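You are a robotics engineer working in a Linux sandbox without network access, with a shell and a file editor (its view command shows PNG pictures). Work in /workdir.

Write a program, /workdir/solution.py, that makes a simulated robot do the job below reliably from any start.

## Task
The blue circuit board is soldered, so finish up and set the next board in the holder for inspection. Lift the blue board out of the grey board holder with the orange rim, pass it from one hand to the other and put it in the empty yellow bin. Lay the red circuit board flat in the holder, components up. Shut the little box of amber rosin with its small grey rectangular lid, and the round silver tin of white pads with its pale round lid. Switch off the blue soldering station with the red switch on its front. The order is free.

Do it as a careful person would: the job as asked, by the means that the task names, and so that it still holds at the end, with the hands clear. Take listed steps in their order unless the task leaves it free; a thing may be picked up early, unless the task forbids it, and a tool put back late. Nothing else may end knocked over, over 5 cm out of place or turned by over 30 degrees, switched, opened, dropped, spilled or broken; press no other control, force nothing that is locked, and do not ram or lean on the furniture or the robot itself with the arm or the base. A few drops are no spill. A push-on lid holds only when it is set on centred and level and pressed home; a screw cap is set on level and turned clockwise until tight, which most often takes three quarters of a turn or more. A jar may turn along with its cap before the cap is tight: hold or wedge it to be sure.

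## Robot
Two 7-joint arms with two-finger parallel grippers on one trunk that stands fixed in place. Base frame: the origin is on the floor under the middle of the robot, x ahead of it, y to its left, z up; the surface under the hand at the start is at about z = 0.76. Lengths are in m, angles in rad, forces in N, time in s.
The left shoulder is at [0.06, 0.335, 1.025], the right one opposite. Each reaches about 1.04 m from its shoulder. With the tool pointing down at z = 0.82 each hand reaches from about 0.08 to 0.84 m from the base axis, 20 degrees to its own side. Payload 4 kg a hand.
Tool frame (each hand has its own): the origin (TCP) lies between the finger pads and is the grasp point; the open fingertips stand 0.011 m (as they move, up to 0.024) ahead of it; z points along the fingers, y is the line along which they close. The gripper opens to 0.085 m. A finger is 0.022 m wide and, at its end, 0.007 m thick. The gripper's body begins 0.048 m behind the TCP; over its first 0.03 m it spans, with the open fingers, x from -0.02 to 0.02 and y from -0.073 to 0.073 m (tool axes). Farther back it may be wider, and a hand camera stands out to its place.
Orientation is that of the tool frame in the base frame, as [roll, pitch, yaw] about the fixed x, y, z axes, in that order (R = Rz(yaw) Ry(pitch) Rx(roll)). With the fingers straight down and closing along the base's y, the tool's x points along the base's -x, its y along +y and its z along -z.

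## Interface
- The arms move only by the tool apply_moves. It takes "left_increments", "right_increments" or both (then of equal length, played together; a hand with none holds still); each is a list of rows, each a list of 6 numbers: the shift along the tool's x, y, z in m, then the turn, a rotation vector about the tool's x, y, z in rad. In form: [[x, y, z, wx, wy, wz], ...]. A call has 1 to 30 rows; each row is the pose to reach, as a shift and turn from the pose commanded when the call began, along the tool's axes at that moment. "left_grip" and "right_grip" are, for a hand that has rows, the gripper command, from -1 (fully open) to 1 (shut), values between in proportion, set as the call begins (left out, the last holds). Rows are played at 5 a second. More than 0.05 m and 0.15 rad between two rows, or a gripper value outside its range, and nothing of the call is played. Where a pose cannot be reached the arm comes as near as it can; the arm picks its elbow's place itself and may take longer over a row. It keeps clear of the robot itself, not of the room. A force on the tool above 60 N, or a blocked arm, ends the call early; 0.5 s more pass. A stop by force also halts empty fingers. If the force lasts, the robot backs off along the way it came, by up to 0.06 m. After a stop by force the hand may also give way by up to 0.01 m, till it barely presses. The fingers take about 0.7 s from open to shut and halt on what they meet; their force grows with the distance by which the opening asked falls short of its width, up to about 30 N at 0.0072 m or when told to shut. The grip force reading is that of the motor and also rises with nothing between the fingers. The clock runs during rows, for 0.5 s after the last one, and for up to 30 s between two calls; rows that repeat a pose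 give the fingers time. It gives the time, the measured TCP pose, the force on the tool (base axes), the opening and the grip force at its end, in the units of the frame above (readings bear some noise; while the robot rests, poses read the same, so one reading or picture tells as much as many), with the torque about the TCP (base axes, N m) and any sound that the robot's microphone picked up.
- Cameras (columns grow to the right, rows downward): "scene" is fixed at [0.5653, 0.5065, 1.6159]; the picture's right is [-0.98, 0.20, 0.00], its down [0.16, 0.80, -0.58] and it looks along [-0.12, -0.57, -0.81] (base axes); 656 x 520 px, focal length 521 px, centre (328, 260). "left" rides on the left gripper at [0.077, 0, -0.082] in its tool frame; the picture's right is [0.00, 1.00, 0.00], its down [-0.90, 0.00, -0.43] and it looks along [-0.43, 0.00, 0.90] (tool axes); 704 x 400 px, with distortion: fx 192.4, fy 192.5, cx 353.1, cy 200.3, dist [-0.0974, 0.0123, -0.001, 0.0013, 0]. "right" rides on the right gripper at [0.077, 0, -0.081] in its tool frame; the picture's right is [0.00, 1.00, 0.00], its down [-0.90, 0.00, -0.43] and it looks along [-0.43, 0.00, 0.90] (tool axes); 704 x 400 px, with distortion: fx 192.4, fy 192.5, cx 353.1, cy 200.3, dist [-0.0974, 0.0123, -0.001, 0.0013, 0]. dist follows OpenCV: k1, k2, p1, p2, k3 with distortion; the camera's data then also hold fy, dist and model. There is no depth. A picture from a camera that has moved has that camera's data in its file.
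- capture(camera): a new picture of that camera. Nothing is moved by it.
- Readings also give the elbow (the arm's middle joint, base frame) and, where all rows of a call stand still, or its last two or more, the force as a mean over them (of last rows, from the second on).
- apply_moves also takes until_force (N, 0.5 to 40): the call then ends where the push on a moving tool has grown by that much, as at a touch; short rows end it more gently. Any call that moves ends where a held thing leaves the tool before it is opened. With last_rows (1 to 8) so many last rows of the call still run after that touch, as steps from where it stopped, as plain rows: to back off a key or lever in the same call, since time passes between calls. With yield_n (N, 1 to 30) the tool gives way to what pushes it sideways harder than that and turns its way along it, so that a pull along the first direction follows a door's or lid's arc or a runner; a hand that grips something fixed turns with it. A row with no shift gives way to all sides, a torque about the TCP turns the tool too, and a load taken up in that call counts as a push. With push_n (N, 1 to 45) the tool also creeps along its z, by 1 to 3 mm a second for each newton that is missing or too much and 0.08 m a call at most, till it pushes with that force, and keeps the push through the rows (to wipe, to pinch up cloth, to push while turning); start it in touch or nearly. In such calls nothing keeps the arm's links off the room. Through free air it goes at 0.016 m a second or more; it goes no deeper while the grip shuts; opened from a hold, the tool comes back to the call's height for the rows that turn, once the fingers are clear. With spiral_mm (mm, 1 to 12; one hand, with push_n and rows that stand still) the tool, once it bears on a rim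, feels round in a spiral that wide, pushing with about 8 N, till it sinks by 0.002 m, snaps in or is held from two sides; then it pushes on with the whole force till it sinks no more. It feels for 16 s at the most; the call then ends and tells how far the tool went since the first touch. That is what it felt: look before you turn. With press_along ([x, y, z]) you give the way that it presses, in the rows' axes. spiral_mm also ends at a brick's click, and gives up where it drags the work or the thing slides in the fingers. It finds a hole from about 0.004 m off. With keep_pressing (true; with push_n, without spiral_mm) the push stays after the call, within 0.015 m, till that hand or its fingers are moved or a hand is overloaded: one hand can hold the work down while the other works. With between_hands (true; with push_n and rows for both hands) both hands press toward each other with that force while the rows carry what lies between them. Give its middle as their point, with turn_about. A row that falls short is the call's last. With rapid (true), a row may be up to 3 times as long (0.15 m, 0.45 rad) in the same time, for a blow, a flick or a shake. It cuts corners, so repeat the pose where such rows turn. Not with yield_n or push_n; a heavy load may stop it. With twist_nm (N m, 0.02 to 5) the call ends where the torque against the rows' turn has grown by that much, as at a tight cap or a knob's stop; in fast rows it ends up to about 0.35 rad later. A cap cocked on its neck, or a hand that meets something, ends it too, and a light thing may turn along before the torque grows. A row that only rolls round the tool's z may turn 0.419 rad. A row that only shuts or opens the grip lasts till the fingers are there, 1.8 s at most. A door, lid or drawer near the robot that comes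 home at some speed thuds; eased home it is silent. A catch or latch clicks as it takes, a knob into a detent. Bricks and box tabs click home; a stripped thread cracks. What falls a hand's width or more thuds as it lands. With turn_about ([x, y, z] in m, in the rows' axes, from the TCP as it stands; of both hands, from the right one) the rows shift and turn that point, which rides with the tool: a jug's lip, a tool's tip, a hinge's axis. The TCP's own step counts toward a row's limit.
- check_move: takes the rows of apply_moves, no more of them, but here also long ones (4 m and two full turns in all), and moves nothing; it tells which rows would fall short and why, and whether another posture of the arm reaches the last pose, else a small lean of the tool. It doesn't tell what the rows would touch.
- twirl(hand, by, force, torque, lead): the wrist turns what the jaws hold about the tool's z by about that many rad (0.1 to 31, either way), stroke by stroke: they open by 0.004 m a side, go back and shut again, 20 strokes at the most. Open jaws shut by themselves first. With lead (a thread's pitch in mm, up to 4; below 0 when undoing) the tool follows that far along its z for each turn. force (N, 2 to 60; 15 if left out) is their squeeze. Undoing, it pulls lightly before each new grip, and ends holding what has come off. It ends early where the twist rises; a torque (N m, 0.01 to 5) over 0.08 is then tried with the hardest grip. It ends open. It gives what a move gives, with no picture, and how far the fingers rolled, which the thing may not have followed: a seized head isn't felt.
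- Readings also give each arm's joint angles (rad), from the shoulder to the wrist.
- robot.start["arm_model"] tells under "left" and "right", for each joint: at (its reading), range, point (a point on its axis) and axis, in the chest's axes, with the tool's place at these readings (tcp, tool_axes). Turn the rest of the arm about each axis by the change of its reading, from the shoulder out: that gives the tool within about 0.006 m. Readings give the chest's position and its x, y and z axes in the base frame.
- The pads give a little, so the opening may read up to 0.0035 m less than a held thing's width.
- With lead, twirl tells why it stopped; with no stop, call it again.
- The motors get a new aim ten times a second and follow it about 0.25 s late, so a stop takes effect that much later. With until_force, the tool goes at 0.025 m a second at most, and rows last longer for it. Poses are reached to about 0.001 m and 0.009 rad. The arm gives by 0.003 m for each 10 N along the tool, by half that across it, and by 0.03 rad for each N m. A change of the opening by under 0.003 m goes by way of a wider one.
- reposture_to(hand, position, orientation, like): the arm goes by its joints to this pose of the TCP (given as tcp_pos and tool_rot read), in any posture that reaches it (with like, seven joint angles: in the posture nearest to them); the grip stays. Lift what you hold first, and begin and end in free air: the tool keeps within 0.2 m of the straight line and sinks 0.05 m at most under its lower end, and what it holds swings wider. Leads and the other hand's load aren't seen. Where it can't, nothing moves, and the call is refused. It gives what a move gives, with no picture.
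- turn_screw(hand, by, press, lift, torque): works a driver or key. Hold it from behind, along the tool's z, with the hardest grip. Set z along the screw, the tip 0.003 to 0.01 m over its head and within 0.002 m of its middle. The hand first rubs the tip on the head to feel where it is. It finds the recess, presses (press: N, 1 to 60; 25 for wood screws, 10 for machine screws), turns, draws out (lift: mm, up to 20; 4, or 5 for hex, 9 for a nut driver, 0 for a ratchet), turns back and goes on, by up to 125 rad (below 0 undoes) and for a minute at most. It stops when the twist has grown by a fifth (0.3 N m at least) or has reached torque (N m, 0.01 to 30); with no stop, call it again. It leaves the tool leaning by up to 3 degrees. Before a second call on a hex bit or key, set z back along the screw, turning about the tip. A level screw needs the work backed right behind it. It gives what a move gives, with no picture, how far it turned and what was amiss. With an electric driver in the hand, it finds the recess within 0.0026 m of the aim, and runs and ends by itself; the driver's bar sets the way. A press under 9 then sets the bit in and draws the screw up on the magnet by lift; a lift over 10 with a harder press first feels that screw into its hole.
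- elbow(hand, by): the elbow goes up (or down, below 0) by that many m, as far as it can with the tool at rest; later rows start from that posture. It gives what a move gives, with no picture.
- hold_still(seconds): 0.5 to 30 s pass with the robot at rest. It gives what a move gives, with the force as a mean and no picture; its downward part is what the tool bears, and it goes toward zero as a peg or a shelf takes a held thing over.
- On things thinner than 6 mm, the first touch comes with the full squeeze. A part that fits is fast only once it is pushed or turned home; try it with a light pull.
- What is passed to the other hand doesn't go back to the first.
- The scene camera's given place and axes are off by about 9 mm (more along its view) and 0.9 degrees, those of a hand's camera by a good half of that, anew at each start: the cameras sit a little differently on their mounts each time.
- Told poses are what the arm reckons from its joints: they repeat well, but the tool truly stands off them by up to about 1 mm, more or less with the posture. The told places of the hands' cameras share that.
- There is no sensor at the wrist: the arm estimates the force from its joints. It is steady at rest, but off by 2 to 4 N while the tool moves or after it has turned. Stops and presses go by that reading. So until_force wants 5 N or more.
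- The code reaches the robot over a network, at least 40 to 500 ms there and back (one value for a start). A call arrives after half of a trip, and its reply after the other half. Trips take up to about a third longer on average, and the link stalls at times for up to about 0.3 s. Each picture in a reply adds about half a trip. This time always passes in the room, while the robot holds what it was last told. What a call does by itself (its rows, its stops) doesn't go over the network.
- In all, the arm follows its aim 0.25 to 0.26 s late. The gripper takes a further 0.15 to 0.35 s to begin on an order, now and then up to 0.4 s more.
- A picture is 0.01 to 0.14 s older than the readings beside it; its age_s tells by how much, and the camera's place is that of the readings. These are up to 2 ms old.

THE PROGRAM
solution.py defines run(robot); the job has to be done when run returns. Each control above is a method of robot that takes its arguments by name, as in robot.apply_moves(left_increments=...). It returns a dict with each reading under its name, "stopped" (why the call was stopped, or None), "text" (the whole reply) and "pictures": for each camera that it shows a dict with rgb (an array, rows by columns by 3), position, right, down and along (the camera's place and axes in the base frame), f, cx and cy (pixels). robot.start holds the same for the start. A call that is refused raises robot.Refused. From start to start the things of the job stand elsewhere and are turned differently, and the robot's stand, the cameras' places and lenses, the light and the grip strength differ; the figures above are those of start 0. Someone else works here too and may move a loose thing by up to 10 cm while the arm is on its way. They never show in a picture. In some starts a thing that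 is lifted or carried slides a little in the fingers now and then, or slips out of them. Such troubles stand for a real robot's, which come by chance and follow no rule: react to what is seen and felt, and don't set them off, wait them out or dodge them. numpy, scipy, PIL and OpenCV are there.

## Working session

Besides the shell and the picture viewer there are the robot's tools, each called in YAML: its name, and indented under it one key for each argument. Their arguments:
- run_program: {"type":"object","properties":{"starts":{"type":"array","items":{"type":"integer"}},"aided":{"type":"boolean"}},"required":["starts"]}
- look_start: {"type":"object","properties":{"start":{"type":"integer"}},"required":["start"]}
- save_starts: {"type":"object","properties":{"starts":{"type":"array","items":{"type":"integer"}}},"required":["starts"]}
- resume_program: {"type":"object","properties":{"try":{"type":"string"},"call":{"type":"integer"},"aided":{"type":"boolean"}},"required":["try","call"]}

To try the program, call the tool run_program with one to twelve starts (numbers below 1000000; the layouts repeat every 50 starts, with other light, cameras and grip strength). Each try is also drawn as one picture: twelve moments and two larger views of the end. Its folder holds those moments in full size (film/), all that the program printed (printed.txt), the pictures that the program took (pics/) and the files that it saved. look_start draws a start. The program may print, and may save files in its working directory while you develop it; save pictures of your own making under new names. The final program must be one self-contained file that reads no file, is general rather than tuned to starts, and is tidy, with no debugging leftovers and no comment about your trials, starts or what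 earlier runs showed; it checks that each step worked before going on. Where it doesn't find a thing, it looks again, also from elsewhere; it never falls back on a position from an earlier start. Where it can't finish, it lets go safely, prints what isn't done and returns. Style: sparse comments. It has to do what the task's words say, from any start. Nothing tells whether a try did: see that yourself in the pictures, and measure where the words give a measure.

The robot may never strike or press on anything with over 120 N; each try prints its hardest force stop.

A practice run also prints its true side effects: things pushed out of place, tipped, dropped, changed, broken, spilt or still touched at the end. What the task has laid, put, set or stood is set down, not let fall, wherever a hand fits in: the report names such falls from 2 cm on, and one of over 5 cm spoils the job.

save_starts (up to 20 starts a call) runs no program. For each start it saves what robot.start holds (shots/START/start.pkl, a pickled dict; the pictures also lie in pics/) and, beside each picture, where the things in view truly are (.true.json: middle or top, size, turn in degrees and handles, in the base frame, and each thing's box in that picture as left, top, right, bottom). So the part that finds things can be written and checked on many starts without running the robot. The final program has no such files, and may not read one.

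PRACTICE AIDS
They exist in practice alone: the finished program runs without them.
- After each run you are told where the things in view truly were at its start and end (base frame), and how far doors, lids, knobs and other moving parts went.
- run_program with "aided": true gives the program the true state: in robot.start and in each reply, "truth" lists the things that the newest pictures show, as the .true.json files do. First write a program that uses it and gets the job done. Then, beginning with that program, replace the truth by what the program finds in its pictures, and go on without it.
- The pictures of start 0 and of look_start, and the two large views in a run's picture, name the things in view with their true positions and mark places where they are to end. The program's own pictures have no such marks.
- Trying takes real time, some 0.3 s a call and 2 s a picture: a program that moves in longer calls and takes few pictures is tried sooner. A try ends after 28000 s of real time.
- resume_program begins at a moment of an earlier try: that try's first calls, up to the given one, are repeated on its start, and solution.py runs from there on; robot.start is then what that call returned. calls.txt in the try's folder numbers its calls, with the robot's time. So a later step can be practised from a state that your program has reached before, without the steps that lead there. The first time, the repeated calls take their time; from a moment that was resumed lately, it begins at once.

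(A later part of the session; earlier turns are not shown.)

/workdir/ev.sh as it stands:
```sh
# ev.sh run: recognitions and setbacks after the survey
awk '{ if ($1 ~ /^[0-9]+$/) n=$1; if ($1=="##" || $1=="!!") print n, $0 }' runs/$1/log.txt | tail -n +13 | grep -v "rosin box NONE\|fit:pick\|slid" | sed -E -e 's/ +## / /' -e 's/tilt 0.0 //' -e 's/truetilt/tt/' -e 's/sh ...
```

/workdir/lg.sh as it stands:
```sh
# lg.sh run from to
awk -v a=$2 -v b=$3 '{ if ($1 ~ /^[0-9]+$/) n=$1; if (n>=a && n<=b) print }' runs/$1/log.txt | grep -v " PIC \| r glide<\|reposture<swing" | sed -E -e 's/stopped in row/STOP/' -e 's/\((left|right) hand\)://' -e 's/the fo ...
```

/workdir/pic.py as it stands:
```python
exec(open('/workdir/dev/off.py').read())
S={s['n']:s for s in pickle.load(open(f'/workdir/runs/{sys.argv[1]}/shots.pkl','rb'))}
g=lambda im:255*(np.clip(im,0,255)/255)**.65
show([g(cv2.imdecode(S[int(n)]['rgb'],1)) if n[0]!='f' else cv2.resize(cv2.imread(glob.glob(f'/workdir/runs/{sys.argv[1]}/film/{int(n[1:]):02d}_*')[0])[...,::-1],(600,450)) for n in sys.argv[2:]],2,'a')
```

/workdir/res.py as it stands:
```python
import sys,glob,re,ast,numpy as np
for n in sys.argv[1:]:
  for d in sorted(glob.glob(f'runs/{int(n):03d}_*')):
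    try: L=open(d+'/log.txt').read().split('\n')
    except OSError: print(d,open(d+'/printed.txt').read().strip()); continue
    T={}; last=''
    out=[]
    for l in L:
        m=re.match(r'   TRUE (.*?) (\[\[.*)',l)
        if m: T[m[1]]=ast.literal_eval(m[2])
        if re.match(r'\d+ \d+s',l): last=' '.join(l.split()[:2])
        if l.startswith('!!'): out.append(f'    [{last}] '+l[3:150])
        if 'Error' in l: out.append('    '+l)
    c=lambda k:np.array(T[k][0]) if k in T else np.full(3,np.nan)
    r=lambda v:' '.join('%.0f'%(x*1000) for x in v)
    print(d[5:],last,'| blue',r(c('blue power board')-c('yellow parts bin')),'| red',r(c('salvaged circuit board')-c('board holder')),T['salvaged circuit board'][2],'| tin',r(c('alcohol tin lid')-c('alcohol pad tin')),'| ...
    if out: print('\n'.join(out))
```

run_program:
  starts: [3,6,7,10,11,14,15,16,17,20]
  aided: true

```text
start 3: the program ran to its end; ended at 513 s after 311 calls; force stops 0; side effects: none; picture: runs/027_start3/film.png
truly, at the start (base frame, m): blue power board middle [0.58, 0.12, 0.779], turned -90.0 degrees; yellow parts bin middle [0.394, 0.326, 0.79], turned 175.0 degrees; salvaged circuit board middle [0.379, 0.033, 0.765], turned -77.0 degrees; board holder bed top [0.58, 0.12, 0.774], turned -90.0 degrees; rosin box middle [0.638, -0.089, 0.766], turned 88.0 degrees; alcohol pad tin middle [0.405, 0.155, 0.771], turned 124.0 degrees; soldering station switch middle [0.743, 0.134, 0.803], turned to 12.0 degrees (shut -12.0, open 12.0); drive caddy middle [0.466, -0.244, 0.785], turned -96.0 degrees; laptop fan wheel middle [0.349, -0.204, 0.785], turned to 0.0 degrees (shut 0.0, open 360.0); battery lock slider middle [0.309, -0.181, 0.791], slid to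 0.0 (shut 0.0, open 0.003); card reader middle [0.526, -0.14, 0.764], turned 77.0 degrees; rechargeable cell middle [0.578, 0.331, 0.767], turned -113.0 degrees; rechargeable cell middle [0.566, 0.364, 0.767], turned -82.0 degrees; soldering iron middle [0.706, 0.29, 0.803], turned -90.0 degrees; iron cord middle [0.62, 0.245, 0.771]; rosin box lid middle [0.59, -0.23, 0.762], turned -90.0 degrees
truly, at the end (base frame, m): blue power board middle [0.402, 0.293, 0.769], turned 102.0 degrees; yellow parts bin middle [0.394, 0.326, 0.79], turned 175.0 degrees; salvaged circuit board middle [0.58, 0.12, 0.779], turned -90.0 degrees; board holder bed top [0.58, 0.12, 0.774], turned -90.0 degrees; alcohol pad tin middle [0.405, 0.155, 0.771], turned 124.0 degrees; soldering station switch middle [0.743, 0.134, 0.801], turned to -12.0 degrees (shut -12.0, open 12.0); solder reel middle [0.45, 0.513, 0.793], turned -90.0 degrees; memory module middle [0.354, -0.341, 0.786], turned -96.0 degrees; laptop middle [0.383, -0.334, 0.78], turned -96.0 degrees; memory module middle [0.344, -0.34, 0.782], turned -96.0 degrees; laptop lid middle [0.384, -0.334, 0.764], turned to -0.0 degrees (shut 0.0, open 130.0); mouse main button middle [0.542, -0.449, 0.779], slid to -0.0 (shut 0.0, open 0.001); computer mouse middle [0.549, -0.478, 0.774], turned -102.0 degrees; mouse menu button middle [0.567, -0.454, 0.779], slid to -0.0 (shut 0.0, open 0.001); drive caddy middle [0.466, -0.244, 0.785], turned -96.0 degrees; blue memory bundle middle [0.556, -0.589, 0.785], turned -114.0 degrees
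truly, parts that move: soldering station switch turns from -12 (shut) to 12 (open) degrees: 12 at the start, -12 to 12 on the way, -12 at the end; laptop fan wheel turns from 0 (shut) to 360 (open) degrees: 0 at the start, 0 to 0 on the way, 0 at the end; battery lock slider slides from 0 (shut) to 3 (open) mm: 0 at the start, 0 to 0 on the way, 0 at the end; laptop lid turns from 0 (shut) to 130 (open) degrees: -0 at the start, -0 to -0 on the way, -0 at the end; mouse main button slides from 0 (shut) to 1 (open) mm: -0 at the start, -0 to -0 on the way, -0 at the end; mouse menu button slides from 0 (shut) to 1 (open) mm: -0 at the start, -0 to -0 on the way, -0 at the end; pad minus key slides from 0 (shut) to 3 (open) mm: -0 at the start, -0 to -0 on the way, -0 at the end; pad plus key slides from 0 (shut) to 3 (open) mm: -0 at the start, -0 to -0 on the way, -0 at the end

start 6: the program ran to its end; ended at 461 s after 305 calls; force stops 0; side effects: none; picture: runs/027_start6/film.png
truly, at the start (base frame, m): blue power board middle [0.58, 0.07, 0.779], turned -90.0 degrees; yellow parts bin middle [0.391, 0.297, 0.79], turned -74.0 degrees; salvaged circuit board middle [0.397, -0.024, 0.765], turned -66.0 degrees; board holder bed top [0.58, 0.07, 0.774], turned -90.0 degrees; rosin box middle [0.637, -0.407, 0.766], turned -22.0 degrees; alcohol pad tin middle [0.45, 0.108, 0.771], turned 77.0 degrees; soldering station switch middle [0.743, 0.084, 0.803], turned to 12.0 degrees (shut -12.0, open 12.0); rechargeable cell middle [0.578, 0.281, 0.767], turned -113.0 degrees; rechargeable cell middle [0.566, 0.314, 0.767], turned -82.0 degrees; laptop fan wheel middle [0.349, -0.254, 0.785], turned to 0.0 degrees (shut 0.0, open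 360.0); battery lock slider middle [0.309, -0.231, 0.791], slid to 0.0 (shut 0.0, open 0.003); soldering iron middle [0.706, 0.24, 0.803], turned -90.0 degrees; iron cord middle [0.62, 0.195, 0.771]; drive caddy middle [0.466, -0.294, 0.785], turned -96.0 degrees; card reader middle [0.526, -0.19, 0.764], turned 77.0 degrees; hard drive middle [0.568, 0.396, 0.764], turned -11.0 degrees
truly, at the end (base frame, m): blue power board middle [0.39, 0.298, 0.769], turned 108.0 degrees; yellow parts bin middle [0.391, 0.297, 0.79], turned -74.0 degrees; salvaged circuit board middle [0.58, 0.07, 0.779], turned -90.0 degrees; board holder bed top [0.58, 0.07, 0.774], turned -90.0 degrees; rosin box middle [0.639, -0.407, 0.766], turned -22.0 degrees; alcohol pad tin middle [0.45, 0.108, 0.771], turned 77.0 degrees; soldering station switch middle [0.743, 0.084, 0.801], turned to -12.0 degrees (shut -12.0, open 12.0); memory module middle [0.354, -0.391, 0.786], turned -96.0 degrees; laptop middle [0.383, -0.384, 0.78], turned -96.0 degrees; memory module middle [0.344, -0.39, 0.782], turned -96.0 degrees; solder reel middle [0.45, 0.463, 0.793], turned -90.0 degrees; pad plus key middle [0.37, 0.55, 0.778], slid to -0.0 (shut 0.0, open 0.003); pad minus key middle [0.399, 0.55, 0.778], slid to -0.0 (shut 0.0, open 0.003); pad enter key middle [0.332, 0.55, 0.777], slid to -0.0 (shut 0.0, open 0.003); pad nine key middle [0.38, 0.569, 0.778], slid to -0.0 (shut 0.0, open 0.003); pad three key middle [0.342, 0.569, 0.777], slid to -0.0 (shut 0.0, open 0.003)
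truly, parts that move: soldering station switch turns from -12 (shut) to 12 (open) degrees: 12 at the start, -12 to 12 on the way, -12 at the end; laptop fan wheel turns from 0 (shut) to 360 (open) degrees: 0 at the start, 0 to 0 on the way, 0 at the end; battery lock slider slides from 0 (shut) to 3 (open) mm: 0 at the start, 0 to 0 on the way, 0 at the end; laptop lid turns from 0 (shut) to 130 (open) degrees: -0 at the start, -0 to -0 on the way, -0 at the end; mouse main button slides from 0 (shut) to 1 (open) mm: -0 at the start, -0 to -0 on the way, -0 at the end; mouse wheel turns from 0 (shut) to 360 (open) degrees: 0 at the start, 0 to 0 on the way, 0 at the end; pad minus key slides from 0 (shut) to 3 (open) mm: -0 at the start, -0 to -0 on the way, -0 at the end; pad plus key slides from 0 (shut) to 3 (open) mm: -0 at the start, -0 to -0 on the way, -0 at the end

start 7: the program ran to its end; ended at 527 s after 332 calls; force stops 0; side effects: none; picture: runs/027_start7/film.png
truly, at the start (base frame, m): blue power board middle [0.53, 0.12, 0.779], turned -90.0 degrees; yellow parts bin middle [0.341, 0.363, 0.79], turned -112.0 degrees; salvaged circuit board middle [0.246, 0.026, 0.765], turned -128.0 degrees; board holder bed top [0.53, 0.12, 0.774], turned -90.0 degrees; rosin box middle [0.521, -0.3, 0.766], turned 147.0 degrees; alcohol pad tin middle [0.385, 0.141, 0.771], turned 93.0 degrees; rechargeable cell middle [0.516, 0.364, 0.767], turned -82.0 degrees; rechargeable cell middle [0.528, 0.331, 0.767], turned -113.0 degrees; soldering iron middle [0.656, 0.29, 0.803], turned -90.0 degrees; hard drive middle [0.518, 0.446, 0.764], turned -11.0 degrees; solder reel middle [0.4, 0.513, 0.793], turned -90.0 degrees; iron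 cord middle [0.57, 0.245, 0.771]; brass wool middle [0.64, 0.363, 0.779], slid to -0.0 (shut 0.0, open 0.011); brass wool tip cleaner middle [0.64, 0.363, 0.773], turned -90.0 degrees; cell charger middle [0.63, 0.44, 0.776], turned -90.0 degrees; iron stand middle [0.65, 0.29, 0.786], turned -90.0 degrees
truly, at the end (base frame, m): blue power board middle [0.342, 0.364, 0.769], turned 68.0 degrees; yellow parts bin middle [0.341, 0.363, 0.79], turned -112.0 degrees; salvaged circuit board middle [0.53, 0.12, 0.779], turned -90.0 degrees; board holder bed top [0.53, 0.12, 0.774], turned -90.0 degrees; rosin box middle [0.523, -0.301, 0.766], turned 147.0 degrees; alcohol pad tin middle [0.385, 0.142, 0.771], turned 93.0 degrees; soldering station switch middle [0.693, 0.134, 0.801], turned to -12.0 degrees (shut -12.0, open 12.0); solder reel middle [0.4, 0.513, 0.793], turned -90.0 degrees; laptop middle [0.333, -0.334, 0.78], turned -96.0 degrees; mouse main button middle [0.492, -0.449, 0.779], slid to -0.0 (shut 0.0, open 0.001); memory module middle [0.304, -0.341, 0.786], turned -96.0 degrees; pad minus key middle [0.349, 0.6, 0.778], slid to -0.0 (shut 0.0, open 0.003); memory module middle [0.294, -0.34, 0.782], turned -96.0 degrees; computer mouse middle [0.499, -0.478, 0.774], turned -102.0 degrees; mouse menu button middle [0.517, -0.454, 0.779], slid to -0.0 (shut 0.0, open 0.001); pad plus key middle [0.32, 0.6, 0.778], slid to -0.0 (shut 0.0, open 0.003)
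truly, parts that move: brass wool slides from 0 (shut) to 11 (open) mm: -0 at the start, -0 to -0 on the way, -0 at the end; laptop fan wheel turns from 0 (shut) to 360 (open) degrees: 0 at the start, 0 to 0 on the way, 0 at the end; laptop lid turns from 0 (shut) to 130 (open) degrees: -0 at the start, -0 to -0 on the way, -0 at the end; mouse main button slides from 0 (shut) to 1 (open) mm: -0 at the start, -0 to -0 on the way, -0 at the end; mouse wheel turns from 0 (shut) to 360 (open) degrees: 0 at the start, 0 to 0 on the way, 0 at the end; mouse menu button slides from 0 (shut) to 1 (open) mm: -0 at the start, -0 to -0 on the way, -0 at the end; pad minus key slides from 0 (shut) to 3 (open) mm: -0 at the start, -0 to -0 on the way, -0 at the end; pad plus key slides from 0 (shut) to 3 (open) mm: -0 at the start, -0 to -0 on the way, -0 at the end

start 10: the program ran to its end; ended at 530 s after 333 calls; force stops 0; side effects: none; picture: runs/027_start10/film.png
truly, at the start (base frame, m): blue power board middle [0.58, 0.12, 0.779], turned -90.0 degrees; yellow parts bin middle [0.379, 0.31, 0.79], turned 6.0 degrees; salvaged circuit board middle [0.382, 0.001, 0.765], turned 8.0 degrees; board holder bed top [0.58, 0.12, 0.774], turned -90.0 degrees; rosin box middle [0.583, -0.142, 0.766], turned -163.0 degrees; alcohol pad tin middle [0.285, 0.026, 0.771], turned -57.0 degrees; soldering station switch middle [0.743, 0.134, 0.803], turned to 12.0 degrees (shut -12.0, open 12.0); drive caddy middle [0.466, -0.244, 0.785], turned -96.0 degrees; card reader middle [0.526, -0.14, 0.764], turned 77.0 degrees; rosin box lid middle [0.59, -0.23, 0.762], turned -90.0 degrees; laptop fan wheel middle [0.349, -0.204, 0.785], turned to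 0.0 degrees (shut 0.0, open 360.0); ashtray collar middle [0.72, -0.311, 0.847], turned -102.0 degrees; battery lock slider middle [0.309, -0.181, 0.791], slid to 0.0 (shut 0.0, open 0.003); iron cord middle [0.62, 0.245, 0.771]; rechargeable cell middle [0.578, 0.331, 0.767], turned -113.0 degrees; soldering iron middle [0.706, 0.29, 0.803], turned -90.0 degrees
truly, at the end (base frame, m): blue power board middle [0.378, 0.312, 0.769], turned 99.0 degrees; yellow parts bin middle [0.379, 0.31, 0.79], turned 6.0 degrees; salvaged circuit board middle [0.58, 0.121, 0.779], turned 90.0 degrees; board holder bed top [0.58, 0.12, 0.774], turned -90.0 degrees; rosin box middle [0.586, -0.141, 0.766], turned -163.0 degrees; alcohol pad tin middle [0.285, 0.026, 0.771], turned -56.0 degrees; soldering station switch middle [0.743, 0.134, 0.801], turned to -12.0 degrees (shut -12.0, open 12.0); solder reel middle [0.45, 0.513, 0.793], turned -90.0 degrees; memory module middle [0.354, -0.341, 0.786], turned -96.0 degrees; laptop middle [0.383, -0.334, 0.78], turned -96.0 degrees; memory module middle [0.344, -0.34, 0.782], turned -96.0 degrees; laptop lid middle [0.384, -0.334, 0.764], turned to -0.0 degrees (shut 0.0, open 130.0); mouse main button middle [0.542, -0.449, 0.779], slid to -0.0 (shut 0.0, open 0.001); computer mouse middle [0.549, -0.478, 0.774], turned -102.0 degrees; mouse menu button middle [0.567, -0.454, 0.779], slid to -0.0 (shut 0.0, open 0.001); drive caddy middle [0.466, -0.244, 0.785], turned -96.0 degrees
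truly, parts that move: soldering station switch turns from -12 (shut) to 12 (open) degrees: 12 at the start, -12 to 12 on the way, -12 at the end; laptop fan wheel turns from 0 (shut) to 360 (open) degrees: 0 at the start, 0 to 0 on the way, 0 at the end; battery lock slider slides from 0 (shut) to 3 (open) mm: 0 at the start, 0 to 0 on the way, 0 at the end; laptop lid turns from 0 (shut) to 130 (open) degrees: -0 at the start, -0 to -0 on the way, -0 at the end; mouse main button slides from 0 (shut) to 1 (open) mm: -0 at the start, -0 to -0 on the way, -0 at the end; mouse menu button slides from 0 (shut) to 1 (open) mm: -0 at the start, -0 to -0 on the way, -0 at the end; pad minus key slides from 0 (shut) to 3 (open) mm: -0 at the start, -0 to -0 on the way, -0 at the end; pad plus key slides from 0 (shut) to 3 (open) mm: -0 at the start, -0 to -0 on the way, -0 at the end

start 11: the program ran to its end; ended at 568 s after 401 calls; force stops 0; side effects: none; picture: runs/027_start11/film.png
truly, at the start (base frame, m): blue power board middle [0.58, 0.17, 0.779], turned -90.0 degrees; yellow parts bin middle [0.414, 0.335, 0.79], turned 176.0 degrees; salvaged circuit board middle [0.42, 0.063, 0.765], turned -86.0 degrees; board holder bed top [0.58, 0.17, 0.774], turned -90.0 degrees; rosin box middle [0.609, -0.071, 0.766], turned -150.0 degrees; alcohol pad tin middle [0.394, 0.169, 0.771], turned 104.0 degrees; soldering station switch middle [0.743, 0.184, 0.803], turned to 12.0 degrees (shut -12.0, open 12.0); drive caddy middle [0.466, -0.194, 0.785], turned -96.0 degrees; laptop fan wheel middle [0.349, -0.154, 0.785], turned to 0.0 degrees (shut 0.0, open 360.0); battery lock slider middle [0.309, -0.131, 0.791], slid to 0.0 (shut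 0.0, open 0.003); card reader middle [0.526, -0.09, 0.764], turned 77.0 degrees; iron cord middle [0.62, 0.295, 0.771]; rechargeable cell middle [0.578, 0.381, 0.767], turned -113.0 degrees; rosin box lid middle [0.59, -0.18, 0.762], turned -90.0 degrees; soldering iron middle [0.706, 0.34, 0.803], turned -90.0 degrees; board holder middle [0.58, 0.17, 0.77], turned -90.0 degrees
truly, at the end (base frame, m): blue power board middle [0.43, 0.336, 0.769], turned 175.0 degrees; yellow parts bin middle [0.414, 0.335, 0.79], turned 176.0 degrees; salvaged circuit board middle [0.58, 0.174, 0.779], turned -90.0 degrees; board holder bed top [0.58, 0.17, 0.774], turned -90.0 degrees; rosin box middle [0.61, -0.071, 0.766], turned -150.0 degrees; alcohol pad tin middle [0.394, 0.169, 0.771], turned 104.0 degrees; soldering station switch middle [0.743, 0.184, 0.801], turned to -12.0 degrees (shut -12.0, open 12.0); solder reel middle [0.45, 0.563, 0.793], turned -90.0 degrees; laptop middle [0.383, -0.284, 0.78], turned -96.0 degrees; memory module middle [0.354, -0.291, 0.786], turned -96.0 degrees; memory module middle [0.344, -0.29, 0.782], turned -96.0 degrees; mouse main button middle [0.542, -0.399, 0.779], slid to -0.0 (shut 0.0, open 0.001); computer mouse middle [0.549, -0.428, 0.774], turned -102.0 degrees; pad plus key middle [0.37, 0.65, 0.778], slid to -0.0 (shut 0.0, open 0.003); mouse wheel middle [0.554, -0.403, 0.776], turned to 0.0 degrees (shut 0.0, open 360.0); pad minus key middle [0.399, 0.65, 0.778], slid to -0.0 (shut 0.0, open 0.003)
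truly, parts that move: soldering station switch turns from -12 (shut) to 12 (open) degrees: 12 at the start, -12 to 12 on the way, -12 at the end; laptop fan wheel turns from 0 (shut) to 360 (open) degrees: 0 at the start, 0 to 0 on the way, 0 at the end; battery lock slider slides from 0 (shut) to 3 (open) mm: 0 at the start, 0 to 0 on the way, 0 at the end; laptop lid turns from 0 (shut) to 130 (open) degrees: -0 at the start, -0 to -0 on the way, -0 at the end; mouse main button slides from 0 (shut) to 1 (open) mm: -0 at the start, -0 to -0 on the way, -0 at the end; mouse menu button slides from 0 (shut) to 1 (open) mm: -0 at the start, -0 to -0 on the way, -0 at the end; pad plus key slides from 0 (shut) to 3 (open) mm: -0 at the start, -0 to -0 on the way, -0 at the end; pad minus key slides from 0 (shut) to 3 (open) mm: -0 at the start, -0 to -0 on the way, -0 at the end

start 14: the program ran to its end; ended at 520 s after 312 calls; force stops 0; side effects: none; picture: runs/027_start14/film.png
truly, at the start (base frame, m): blue power board middle [0.58, 0.12, 0.779], turned -90.0 degrees; yellow parts bin middle [0.443, 0.24, 0.79], turned 4.0 degrees; salvaged circuit board middle [0.326, 0.008, 0.765], turned 9.0 degrees; board holder bed top [0.58, 0.12, 0.774], turned -90.0 degrees; rosin box middle [0.623, -0.154, 0.766], turned -145.0 degrees; alcohol pad tin middle [0.417, 0.079, 0.771], turned 96.0 degrees; soldering station switch middle [0.743, 0.134, 0.803], turned to 12.0 degrees (shut -12.0, open 12.0); laptop fan wheel middle [0.349, -0.204, 0.785], turned to 0.0 degrees (shut 0.0, open 360.0); drive caddy middle [0.467, -0.244, 0.785], turned -96.0 degrees; card reader middle [0.526, -0.14, 0.764], turned 77.0 degrees; battery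 lock slider middle [0.309, -0.181, 0.791], slid to 0.0 (shut 0.0, open 0.003); iron cord middle [0.62, 0.245, 0.771]; rechargeable cell middle [0.578, 0.331, 0.767], turned -113.0 degrees; soldering iron middle [0.706, 0.29, 0.803], turned -90.0 degrees; rechargeable cell middle [0.566, 0.364, 0.767], turned -82.0 degrees; board holder middle [0.58, 0.12, 0.77], turned -90.0 degrees
truly, at the end (base frame, m): blue power board middle [0.44, 0.238, 0.769], turned -175.0 degrees; yellow parts bin middle [0.443, 0.24, 0.79], turned 4.0 degrees; salvaged circuit board middle [0.58, 0.121, 0.779], turned -90.0 degrees; board holder bed top [0.58, 0.12, 0.774], turned -90.0 degrees; rosin box middle [0.626, -0.154, 0.766], turned -145.0 degrees; alcohol pad tin middle [0.418, 0.08, 0.771], turned 96.0 degrees; soldering station switch middle [0.743, 0.134, 0.801], turned to -12.0 degrees (shut -12.0, open 12.0); solder reel middle [0.45, 0.514, 0.793], turned -90.0 degrees; memory module middle [0.354, -0.341, 0.786], turned -96.0 degrees; laptop middle [0.383, -0.334, 0.78], turned -96.0 degrees; memory module middle [0.344, -0.34, 0.782], turned -96.0 degrees; pad plus key middle [0.37, 0.6, 0.778], slid to -0.0 (shut 0.0, open 0.003); pad minus key middle [0.399, 0.6, 0.778], slid to -0.0 (shut 0.0, open 0.003); pad enter key middle [0.332, 0.6, 0.777], slid to -0.0 (shut 0.0, open 0.003); laptop lid middle [0.384, -0.334, 0.764], turned to -0.0 degrees (shut 0.0, open 130.0); pad six key middle [0.36, 0.619, 0.777], slid to -0.0 (shut 0.0, open 0.003)
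truly, parts that move: soldering station switch turns from -12 (shut) to 12 (open) degrees: 12 at the start, -12 to 12 on the way, -12 at the end; laptop fan wheel turns from 0 (shut) to 360 (open) degrees: 0 at the start, 0 to 0 on the way, 0 at the end; battery lock slider slides from 0 (shut) to 3 (open) mm: 0 at the start, 0 to 0 on the way, 0 at the end; laptop lid turns from 0 (shut) to 130 (open) degrees: -0 at the start, -0 to -0 on the way, -0 at the end; mouse main button slides from 0 (shut) to 1 (open) mm: -0 at the start, -0 to -0 on the way, -0 at the end; mouse menu button slides from 0 (shut) to 1 (open) mm: -0 at the start, -0 to -0 on the way, -0 at the end; pad minus key slides from 0 (shut) to 3 (open) mm: -0 at the start, -0 to -0 on the way, -0 at the end; pad plus key slides from 0 (shut) to 3 (open) mm: -0 at the start, -0 to -0 on the way, -0 at the end

start 15: the program ran to its end; ended at 565 s after 306 calls; force stops 0; side effects: none; picture: runs/027_start15/film.png
truly, at the start (base frame, m): blue power board middle [0.58, 0.07, 0.779], turned -90.0 degrees; yellow parts bin middle [0.413, 0.215, 0.79], turned -85.0 degrees; salvaged circuit board middle [0.41, -0.053, 0.765], turned 25.0 degrees; board holder bed top [0.58, 0.07, 0.774], turned -90.0 degrees; rosin box middle [0.607, -0.192, 0.766], turned -131.0 degrees; alcohol pad tin middle [0.308, -0.053, 0.771], turned 46.0 degrees; soldering station switch middle [0.743, 0.084, 0.803], turned to 12.0 degrees (shut -12.0, open 12.0); laptop fan wheel middle [0.349, -0.254, 0.785], turned to 0.0 degrees (shut 0.0, open 360.0); battery lock slider middle [0.309, -0.231, 0.791], slid to 0.0 (shut 0.0, open 0.003); drive caddy middle [0.466, -0.294, 0.785],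 turned -96.0 degrees; card reader middle [0.526, -0.19, 0.764], turned 77.0 degrees; rosin box lid middle [0.59, -0.28, 0.762], turned -90.0 degrees; memory module middle [0.354, -0.391, 0.786], turned -96.0 degrees; dust brush middle [0.524, 0.008, 0.765], turned 90.0 degrees; memory module middle [0.344, -0.39, 0.782], turned -96.0 degrees; laptop lid middle [0.384, -0.384, 0.764], turned to -0.0 degrees (shut 0.0, open 130.0)
truly, at the end (base frame, m): blue power board middle [0.414, 0.218, 0.769], turned 95.0 degrees; yellow parts bin middle [0.413, 0.215, 0.79], turned -85.0 degrees; salvaged circuit board middle [0.58, 0.072, 0.779], turned 90.0 degrees; board holder bed top [0.58, 0.07, 0.774], turned -90.0 degrees; rosin box middle [0.609, -0.192, 0.766], turned -131.0 degrees; alcohol pad tin middle [0.309, -0.052, 0.771], turned 46.0 degrees; soldering station switch middle [0.743, 0.084, 0.801], turned to -12.0 degrees (shut -12.0, open 12.0); memory module middle [0.354, -0.391, 0.786], turned -96.0 degrees; laptop middle [0.383, -0.384, 0.78], turned -96.0 degrees; memory module middle [0.344, -0.39, 0.782], turned -96.0 degrees; solder reel middle [0.45, 0.463, 0.793], turned -90.0 degrees; laptop lid middle [0.384, -0.384, 0.764], turned to -0.0 degrees (shut 0.0, open 130.0); drive caddy middle [0.466, -0.294, 0.785], turned -96.0 degrees; mouse main button middle [0.542, -0.499, 0.779], slid to -0.0 (shut 0.0, open 0.001); laptop fan wheel middle [0.349, -0.254, 0.785], turned to 0.0 degrees (shut 0.0, open 360.0); mouse menu button middle [0.567, -0.504, 0.779], slid to -0.0 (shut 0.0, open 0.001)
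truly, parts that move: soldering station switch turns from -12 (shut) to 12 (open) degrees: 12 at the start, -12 to 12 on the way, -12 at the end; laptop fan wheel turns from 0 (shut) to 360 (open) degrees: 0 at the start, 0 to 0 on the way, 0 at the end; battery lock slider slides from 0 (shut) to 3 (open) mm: 0 at the start, 0 to 0 on the way, 0 at the end; laptop lid turns from 0 (shut) to 130 (open) degrees: -0 at the start, -0 to -0 on the way, -0 at the end; mouse main button slides from 0 (shut) to 1 (open) mm: -0 at the start, -0 to -0 on the way, -0 at the end; mouse menu button slides from 0 (shut) to 1 (open) mm: -0 at the start, -0 to -0 on the way, -0 at the end; pad plus key slides from 0 (shut) to 3 (open) mm: -0 at the start, -0 to -0 on the way, -0 at the end; pad minus key slides from 0 (shut) to 3 (open) mm: -0 at the start, -0 to -0 on the way, -0 at the end

start 16: the program ran to its end; ended at 662 s after 340 calls; force stops 0; side effects: none; picture: runs/027_start16/film.png
truly, at the start (base frame, m): blue power board middle [0.53, 0.12, 0.779], turned -90.0 degrees; yellow parts bin middle [0.367, 0.28, 0.79], turned 129.0 degrees; salvaged circuit board middle [0.351, 0.056, 0.765], turned 76.0 degrees; board holder bed top [0.53, 0.12, 0.774], turned -90.0 degrees; rosin box middle [0.586, -0.245, 0.766], turned -100.0 degrees; alcohol pad tin middle [0.25, 0.013, 0.771], turned 107.0 degrees; soldering station switch middle [0.693, 0.134, 0.803], turned to 12.0 degrees (shut -12.0, open 12.0); card reader middle [0.476, -0.14, 0.764], turned 77.0 degrees; dust brush middle [0.474, 0.058, 0.765], turned 90.0 degrees; drive caddy middle [0.416, -0.244, 0.785], turned -96.0 degrees; laptop fan wheel middle [0.299, -0.204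, 0.785], turned to 0.0 degrees (shut 0.0, open 360.0); screw carton lid middle [0.649, -0.12, 0.777], turned -98.0 degrees; battery lock slider middle [0.259, -0.181, 0.791], slid to 0.0 (shut 0.0, open 0.003); rosin box lid middle [0.54, -0.23, 0.762], turned -90.0 degrees; board holder middle [0.53, 0.12, 0.77], turned -90.0 degrees; small screw carton middle [0.649, -0.12, 0.768], turned -98.0 degrees
truly, at the end (base frame, m): blue power board middle [0.37, 0.278, 0.769], turned -49.0 degrees; yellow parts bin middle [0.367, 0.28, 0.79], turned 129.0 degrees; salvaged circuit board middle [0.53, 0.119, 0.779], turned 90.0 degrees; board holder bed top [0.53, 0.12, 0.774], turned -90.0 degrees; rosin box middle [0.588, -0.244, 0.766], turned -100.0 degrees; alcohol pad tin middle [0.25, 0.013, 0.771], turned 107.0 degrees; soldering station switch middle [0.693, 0.134, 0.801], turned to -12.0 degrees (shut -12.0, open 12.0); solder reel middle [0.4, 0.513, 0.793], turned -90.0 degrees; laptop middle [0.333, -0.334, 0.78], turned -96.0 degrees; mouse main button middle [0.492, -0.449, 0.779], slid to -0.0 (shut 0.0, open 0.001); memory module middle [0.304, -0.341, 0.786], turned -96.0 degrees; memory module middle [0.294, -0.34, 0.782], turned -96.0 degrees; computer mouse middle [0.499, -0.478, 0.774], turned -102.0 degrees; mouse menu button middle [0.517, -0.454, 0.779], slid to -0.0 (shut 0.0, open 0.001); laptop lid middle [0.334, -0.334, 0.764], turned to -0.0 degrees (shut 0.0, open 130.0); blue memory bundle middle [0.506, -0.589, 0.785], turned -114.0 degrees
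truly, parts that move: soldering station switch turns from -12 (shut) to 12 (open) degrees: 12 at the start, -12 to 12 on the way, -12 at the end; laptop fan wheel turns from 0 (shut) to 360 (open) degrees: 0 at the start, 0 to 0 on the way, 0 at the end; battery lock slider slides from 0 (shut) to 3 (open) mm: 0 at the start, 0 to 0 on the way, 0 at the end; laptop lid turns from 0 (shut) to 130 (open) degrees: -0 at the start, -0 to -0 on the way, -0 at the end; mouse main button slides from 0 (shut) to 1 (open) mm: -0 at the start, -0 to -0 on the way, -0 at the end; mouse menu button slides from 0 (shut) to 1 (open) mm: -0 at the start, -0 to -0 on the way, -0 at the end; pad minus key slides from 0 (shut) to 3 (open) mm: -0 at the start, -0 to -0 on the way, -0 at the end; pad plus key slides from 0 (shut) to 3 (open) mm: -0 at the start, -0 to -0 on the way, -0 at the end

start 17: the program ran to its end; ended at 684 s after 391 calls; force stops 0; side effects: none; picture: runs/027_start17/film.png
truly, at the start (base frame, m): blue power board middle [0.58, 0.12, 0.779], turned -90.0 degrees; yellow parts bin middle [0.375, 0.352, 0.79], turned 31.0 degrees; salvaged circuit board middle [0.308, 0.002, 0.765], turned -39.0 degrees; board holder bed top [0.58, 0.12, 0.774], turned -90.0 degrees; rosin box middle [0.805, -0.155, 0.766], turned -99.0 degrees; alcohol pad tin middle [0.419, 0.068, 0.771], turned 113.0 degrees; soldering station switch middle [0.743, 0.134, 0.803], turned to 12.0 degrees (shut -12.0, open 12.0); rechargeable cell middle [0.578, 0.331, 0.767], turned -113.0 degrees; rechargeable cell middle [0.566, 0.364, 0.767], turned -82.0 degrees; drive caddy middle [0.466, -0.244, 0.785], turned -96.0 degrees; laptop fan wheel middle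 [0.349, -0.204, 0.785], turned to 0.0 degrees (shut 0.0, open 360.0); battery lock slider middle [0.309, -0.181, 0.791], slid to 0.0 (shut 0.0, open 0.003); iron cord middle [0.62, 0.245, 0.771]; soldering iron middle [0.706, 0.29, 0.803], turned -90.0 degrees; solder reel middle [0.45, 0.513, 0.793], turned -90.0 degrees; card reader middle [0.526, -0.14, 0.764], turned 77.0 degrees
truly, at the end (base frame, m): blue power board middle [0.378, 0.355, 0.769], turned 32.0 degrees; yellow parts bin middle [0.375, 0.352, 0.79], turned 31.0 degrees; salvaged circuit board middle [0.58, 0.116, 0.779], turned 90.0 degrees; board holder bed top [0.58, 0.12, 0.774], turned -90.0 degrees; rosin box middle [0.714, -0.206, 0.766], turned -90.0 degrees; alcohol pad tin middle [0.419, 0.068, 0.771], turned 113.0 degrees; soldering station switch middle [0.743, 0.134, 0.801], turned to -12.0 degrees (shut -12.0, open 12.0); solder reel middle [0.45, 0.513, 0.793], turned -90.0 degrees; memory module middle [0.354, -0.341, 0.786], turned -96.0 degrees; laptop middle [0.383, -0.334, 0.78], turned -96.0 degrees; memory module middle [0.344, -0.34, 0.782], turned -96.0 degrees; pad plus key middle [0.37, 0.6, 0.778], slid to -0.0 (shut 0.0, open 0.003); pad enter key middle [0.332, 0.6, 0.777], slid to -0.0 (shut 0.0, open 0.003); laptop lid middle [0.384, -0.334, 0.764], turned to -0.0 degrees (shut 0.0, open 130.0); mouse main button middle [0.542, -0.449, 0.779], slid to -0.0 (shut 0.0, open 0.001); computer mouse middle [0.549, -0.478, 0.774], turned -102.0 degrees
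truly, parts that move: soldering station switch turns from -12 (shut) to 12 (open) degrees: 12 at the start, -12 to 12 on the way, -12 at the end; laptop fan wheel turns from 0 (shut) to 360 (open) degrees: 0 at the start, 0 to 0 on the way, 0 at the end; battery lock slider slides from 0 (shut) to 3 (open) mm: 0 at the start, 0 to 0 on the way, 0 at the end; laptop lid turns from 0 (shut) to 130 (open) degrees: -0 at the start, -0 to -0 on the way, -0 at the end; mouse main button slides from 0 (shut) to 1 (open) mm: -0 at the start, -0 to -0 on the way, -0 at the end; mouse menu button slides from 0 (shut) to 1 (open) mm: -0 at the start, -0 to -0 on the way, -0 at the end; pad minus key slides from 0 (shut) to 3 (open) mm: -0 at the start, -0 to -0 on the way, -0 at the end; pad plus key slides from 0 (shut) to 3 (open) mm: -0 at the start, -0 to -0 on the way, -0 at the end

start 20: the program ran to its end; ended at 528 s after 311 calls; force stops 0; side effects: none; picture: runs/027_start20/film.png
truly, at the start (base frame, m): blue power board middle [0.58, 0.12, 0.779], turned -90.0 degrees; yellow parts bin middle [0.406, 0.346, 0.79], turned 90.0 degrees; salvaged circuit board middle [0.46, 0.027, 0.765], turned -85.0 degrees; board holder bed top [0.58, 0.12, 0.774], turned -90.0 degrees; rosin box middle [0.698, -0.018, 0.766], turned -175.0 degrees; alcohol pad tin middle [0.423, 0.149, 0.771], turned 102.0 degrees; soldering station switch middle [0.743, 0.134, 0.803], turned to 12.0 degrees (shut -12.0, open 12.0); laptop fan wheel middle [0.349, -0.204, 0.785], turned to 0.0 degrees (shut 0.0, open 360.0); card reader middle [0.526, -0.14, 0.764], turned 77.0 degrees; battery lock slider middle [0.309, -0.181, 0.791], slid to 0.0 (shut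 0.0, open 0.003); drive caddy middle [0.466, -0.244, 0.785], turned -96.0 degrees; alcohol tin lid middle [0.32, 0.12, 0.761], turned -90.0 degrees; dust brush middle [0.524, 0.058, 0.765], turned 90.0 degrees; rosin box lid middle [0.59, -0.23, 0.762], turned -90.0 degrees; rechargeable cell middle [0.578, 0.331, 0.767], turned -113.0 degrees; rechargeable cell middle [0.566, 0.364, 0.767], turned -82.0 degrees
truly, at the end (base frame, m): blue power board middle [0.405, 0.348, 0.769], turned 92.0 degrees; yellow parts bin middle [0.406, 0.346, 0.79], turned 90.0 degrees; salvaged circuit board middle [0.58, 0.119, 0.779], turned -90.0 degrees; board holder bed top [0.58, 0.12, 0.774], turned -90.0 degrees; rosin box middle [0.7, -0.018, 0.766], turned -175.0 degrees; alcohol pad tin middle [0.423, 0.149, 0.771], turned 102.0 degrees; soldering station switch middle [0.743, 0.134, 0.801], turned to -12.0 degrees (shut -12.0, open 12.0); solder reel middle [0.45, 0.513, 0.793], turned -90.0 degrees; memory module middle [0.354, -0.341, 0.786], turned -96.0 degrees; laptop middle [0.383, -0.334, 0.78], turned -96.0 degrees; memory module middle [0.344, -0.34, 0.782], turned -96.0 degrees; pad plus key middle [0.37, 0.6, 0.778], slid to -0.0 (shut 0.0, open 0.003); laptop lid middle [0.384, -0.334, 0.764], turned to -0.0 degrees (shut 0.0, open 130.0); pad six key middle [0.361, 0.619, 0.777], slid to -0.0 (shut 0.0, open 0.003); pad nine key middle [0.38, 0.619, 0.778], slid to -0.0 (shut 0.0, open 0.003); mouse main button middle [0.542, -0.449, 0.779], slid to -0.0 (shut 0.0, open 0.001)
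truly, parts that move: soldering station switch turns from -12 (shut) to 12 (open) degrees: 12 at the start, -12 to 12 on the way, -12 at the end; laptop fan wheel turns from 0 (shut) to 360 (open) degrees: 0 at the start, 0 to 0 on the way, 0 at the end; battery lock slider slides from 0 (shut) to 3 (open) mm: 0 at the start, 0 to 0 on the way, 0 at the end; laptop lid turns from 0 (shut) to 130 (open) degrees: -0 at the start, -0 to -0 on the way, -0 at the end; mouse main button slides from 0 (shut) to 1 (open) mm: -0 at the start, -0 to -0 on the way, -0 at the end; mouse menu button slides from 0 (shut) to 1 (open) mm: -0 at the start, -0 to -0 on the way, -0 at the end; pad plus key slides from 0 (shut) to 3 (open) mm: -0 at the start, -0 to -0 on the way, -0 at the end; pad minus key slides from 0 (shut) to 3 (open) mm: -0 at the start, -0 to -0 on the way, -0 at the end
```

```bash
cd /workdir; python3 res.py 27 | uniq -f2 | cut -c1-170
```

```text
027_start10 333 530s | blue -1 2 -21 | red 0 1 9 0 | tin 0 0 14 | rosin 0 0 9 | sw -12.0
    [218 365s] lay the red board in the holder: the red board is no longer where it was
027_start11 401 568s | blue 16 1 -21 | red 0 4 9 0 | tin 0 0 14 | rosin 0 0 9 | sw -12.0
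    [206 336s] put the blue board in the bin: the blue board is not seen in the bin
    [221 354s] put the blue board in the bin: the blue board cannot be reached
    [281 411s] NOT DONE: put the blue board in the bin
    [294 427s] lay the red board in the holder: the red board is no longer where it was
027_start14 312 520s | blue -3 -2 -21 | red 0 1 9 0 | tin 0 0 14 | rosin 0 0 9 | sw -12.0
027_start15 306 565s | blue 1 3 -21 | red 0 2 9 0 | tin 0 0 14 | rosin 0 0 9 | sw -12.0
027_start16 340 662s | blue 3 -2 -21 | red 0 -1 9 0 | tin 0 0 14 | rosin 0 0 9 | sw -12.0
    [118 256s] shut the tin: the right hand was stopped: stopped (right hand): the held thing left the tool; the commanded pose is now the measured one
027_start17 391 684s | blue 3 3 -21 | red 0 -4 9 0 | tin 0 0 14 | rosin 0 0 9 | sw -12.0
    [157 288s] put the blue board in the bin: the right hand was stopped: stopped (right hand): the held thing left the tool; the commanded pose is now the measur
    [250 441s] lay the red board in the holder: the left hand was stopped: stopped (left hand): the held thing left the tool; the commanded pose is now the measur
027_start20 311 528s | blue -1 2 -21 | red 0 -1 9 0 | tin 0 0 14 | rosin 0 0 9 | sw -12.0
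027_start3 311 513s | blue 8 -33 -21 | red 0 0 9 0 | tin 0 0 14 | rosin 0 0 9 | sw -12.0
027_start6 305 461s | blue -1 1 -21 | red 0 0 9 0 | tin 0 0 14 | rosin 0 0 9 | sw -12.0
027_start7 332 527s | blue 1 1 -21 | red 0 0 9 0 | tin 0 0 14 | rosin 0 0 9 | sw -12.0
    [224 377s] lay the red board in the holder: the left hand was stopped: stopped (left hand): the held thing left the tool; the commanded pose is now the measur
```

```bash
cd /workdir && sh ev.sh 027_start11 | grep -i "blue\|red\|bin" | head -14;  sh lg.sh 027_start11 281 310 | grep "##\|!!"; sh lg.sh 027_start10 205 240 | grep "##\|!!"; grep "PIC" runs/027_start11/log.txt | awk '$1>195 && $1<222 {printf "%s ", $1}'; python3 pic.py 027_start11 203 206
```

```text
147 rec blue board 579.0 169.7 774.2 yaw -89.9 ERR -1.0 -0.3 0.7 yaw 0.1 tt 0 0.97
166 held blue board 490.2 -30.0 804.8 yaw 89.7 tilt 0.1 ERR 1.2 -0.0 1.3 yaw -1.3 tt 3 0.38
172 held blue board 487.6 -30.9 804.9 yaw 91.6 tilt 0.2 ERR -1.4 -1.0 1.4 yaw 0.6 tt 3 0.41
173 fit:pass_blue_board blue board 489.4 -28.7 805.1 yaw 91.8 tilt 0.2 ERR 0.4 1.2 1.6 yaw 0.8 tt 3 0.83
190 held blue board 413.2 333.3 851.8 yaw 86.8 tilt 37.2 ERR -2.0 -1.0 1.2 yaw 1.8 tt 33 0.82
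190 fit:confirm yellow bin 414.2 335.1 759.5 yaw 85.6 ERR 0.2 0.1 -0.5 yaw -0.4 tt 0 1.0
207 rec blue board NONE [0.45, 0.34, 0.45]
207 !! put the blue board in the bin: the blue board is not seen in the bin
213 rec blue board NONE [0.44, 0.34, 0.48]
222 rec blue board 430.5 333.2 759.9 yaw 174.9 ERR 0.5 -2.8 -3.6 yaw -0.1 tt 0 0.81
222 !! put the blue board in the bin: the blue board cannot be reached
228 rec blue board 429.6 334.6 763.9 yaw 175.0 ERR -0.4 -1.4 0.4 yaw 0.0 tt 0 0.66
228 !! put the blue board in the bin: the blue board cannot be reached
234 rec blue board 430.7 333.2 760.0 yaw 175.2 ERR 0.7 -2.8 -3.5 yaw 0.2 tt 0 0.71
  ## rec blue board 430.6 333.3 759.9 yaw 175.0 tilt 0.0 ERR 0.6 -2.7 -3.6 yaw 0.0 tt 0 shares [0.73, 0.66, 0.67]
!! put the blue board in the bin: the blue board cannot be reached
!! NOT DONE: put the blue board in the bin
  ## rec red board 421.3 62.5 760.1 yaw -85.4 tilt 0.0 ERR 1.3 -0.5 0.6 yaw 0.6 tt 0 shares [0.88, 0.43, 0.5]
  ## fit:pick red board 421.7 65.4 760.1 yaw -85.8 tilt 0.0 ERR 70.7 -3.6 0.6 yaw 2.2 tt 0 shares [0.02]
!! lay the red board in the holder: the red board is no longer where it was
  ## rec red board 320.8 71.5 760.0 yaw -86.3 tilt 0.0 ERR 0.8 -0.5 0.5 yaw 0.7 tt 0 shares [0.79]
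  ## rec red board 321.6 70.9 760.1 yaw -86.8 tilt 0.0 ERR 1.6 -1.1 0.6 yaw 0.2 tt 0 shares [0.88]
  ## rec blue board 379.0 314.5 757.1 yaw 98.9 tilt 6.6 ERR 1.6 2.7 -6.4 yaw -0.1 tt 0 shares [0.36, 0.26, 0.48, 0.3, 0.48, 0.42, 0.3, 0.5]
  ## rec red board 382.4 1.3 760.0 yaw 7.8 tilt 0.0 ERR 0.4 0.3 0.5 yaw -0.2 tt 0 shares [0.89]
  ## fit:pick red board 381.0 -0.6 760.0 yaw 13.4 tilt 0.0 ERR 38.0 63.4 0.5 yaw 4.4 tt 0 shares [0.2]
!! lay the red board in the holder: the red board is no longer where it was
  ## rec red board 342.9 -62.7 759.8 yaw 9.2 tilt 0.0 ERR -0.1 1.3 0.3 yaw 0.2 tt 0 shares [0.95]
  ## rec red board 343.0 -63.3 759.9 yaw 8.8 tilt 0.0 ERR 0.0 0.7 0.4 yaw -0.2 tt 0 shares [0.93]
  ## fit:pick red board 342.5 -62.9 759.8 yaw 9.3 tilt 0.0 ERR -0.5 1.1 0.3 yaw 0.3 tt 0 shares [0.96]
  ## fit:pick red board 342.8 -63.0 759.6 yaw 9.2 tilt 0.0 ERR -0.2 1.0 0.1 yaw 0.2 tt 0 shares [0.92]
204 207 210 213 219 Traceback (most recent call last):
  File "/workdir/pic.py", line 4, in <module>
    show([g(cv2.imdecode(S[int(n)]['rgb'],1)) if n[0]!='f' else cv2.resize(cv2.imread(glob.glob(f'/workdir/runs/{sys.argv[1]}/film/{int(n[1:]):02d}_*')[0])[...,::-1],(600,450)) for n in sys.argv[2:]],2,'a')
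                         ~^^^^^^^^
KeyError: 203
```

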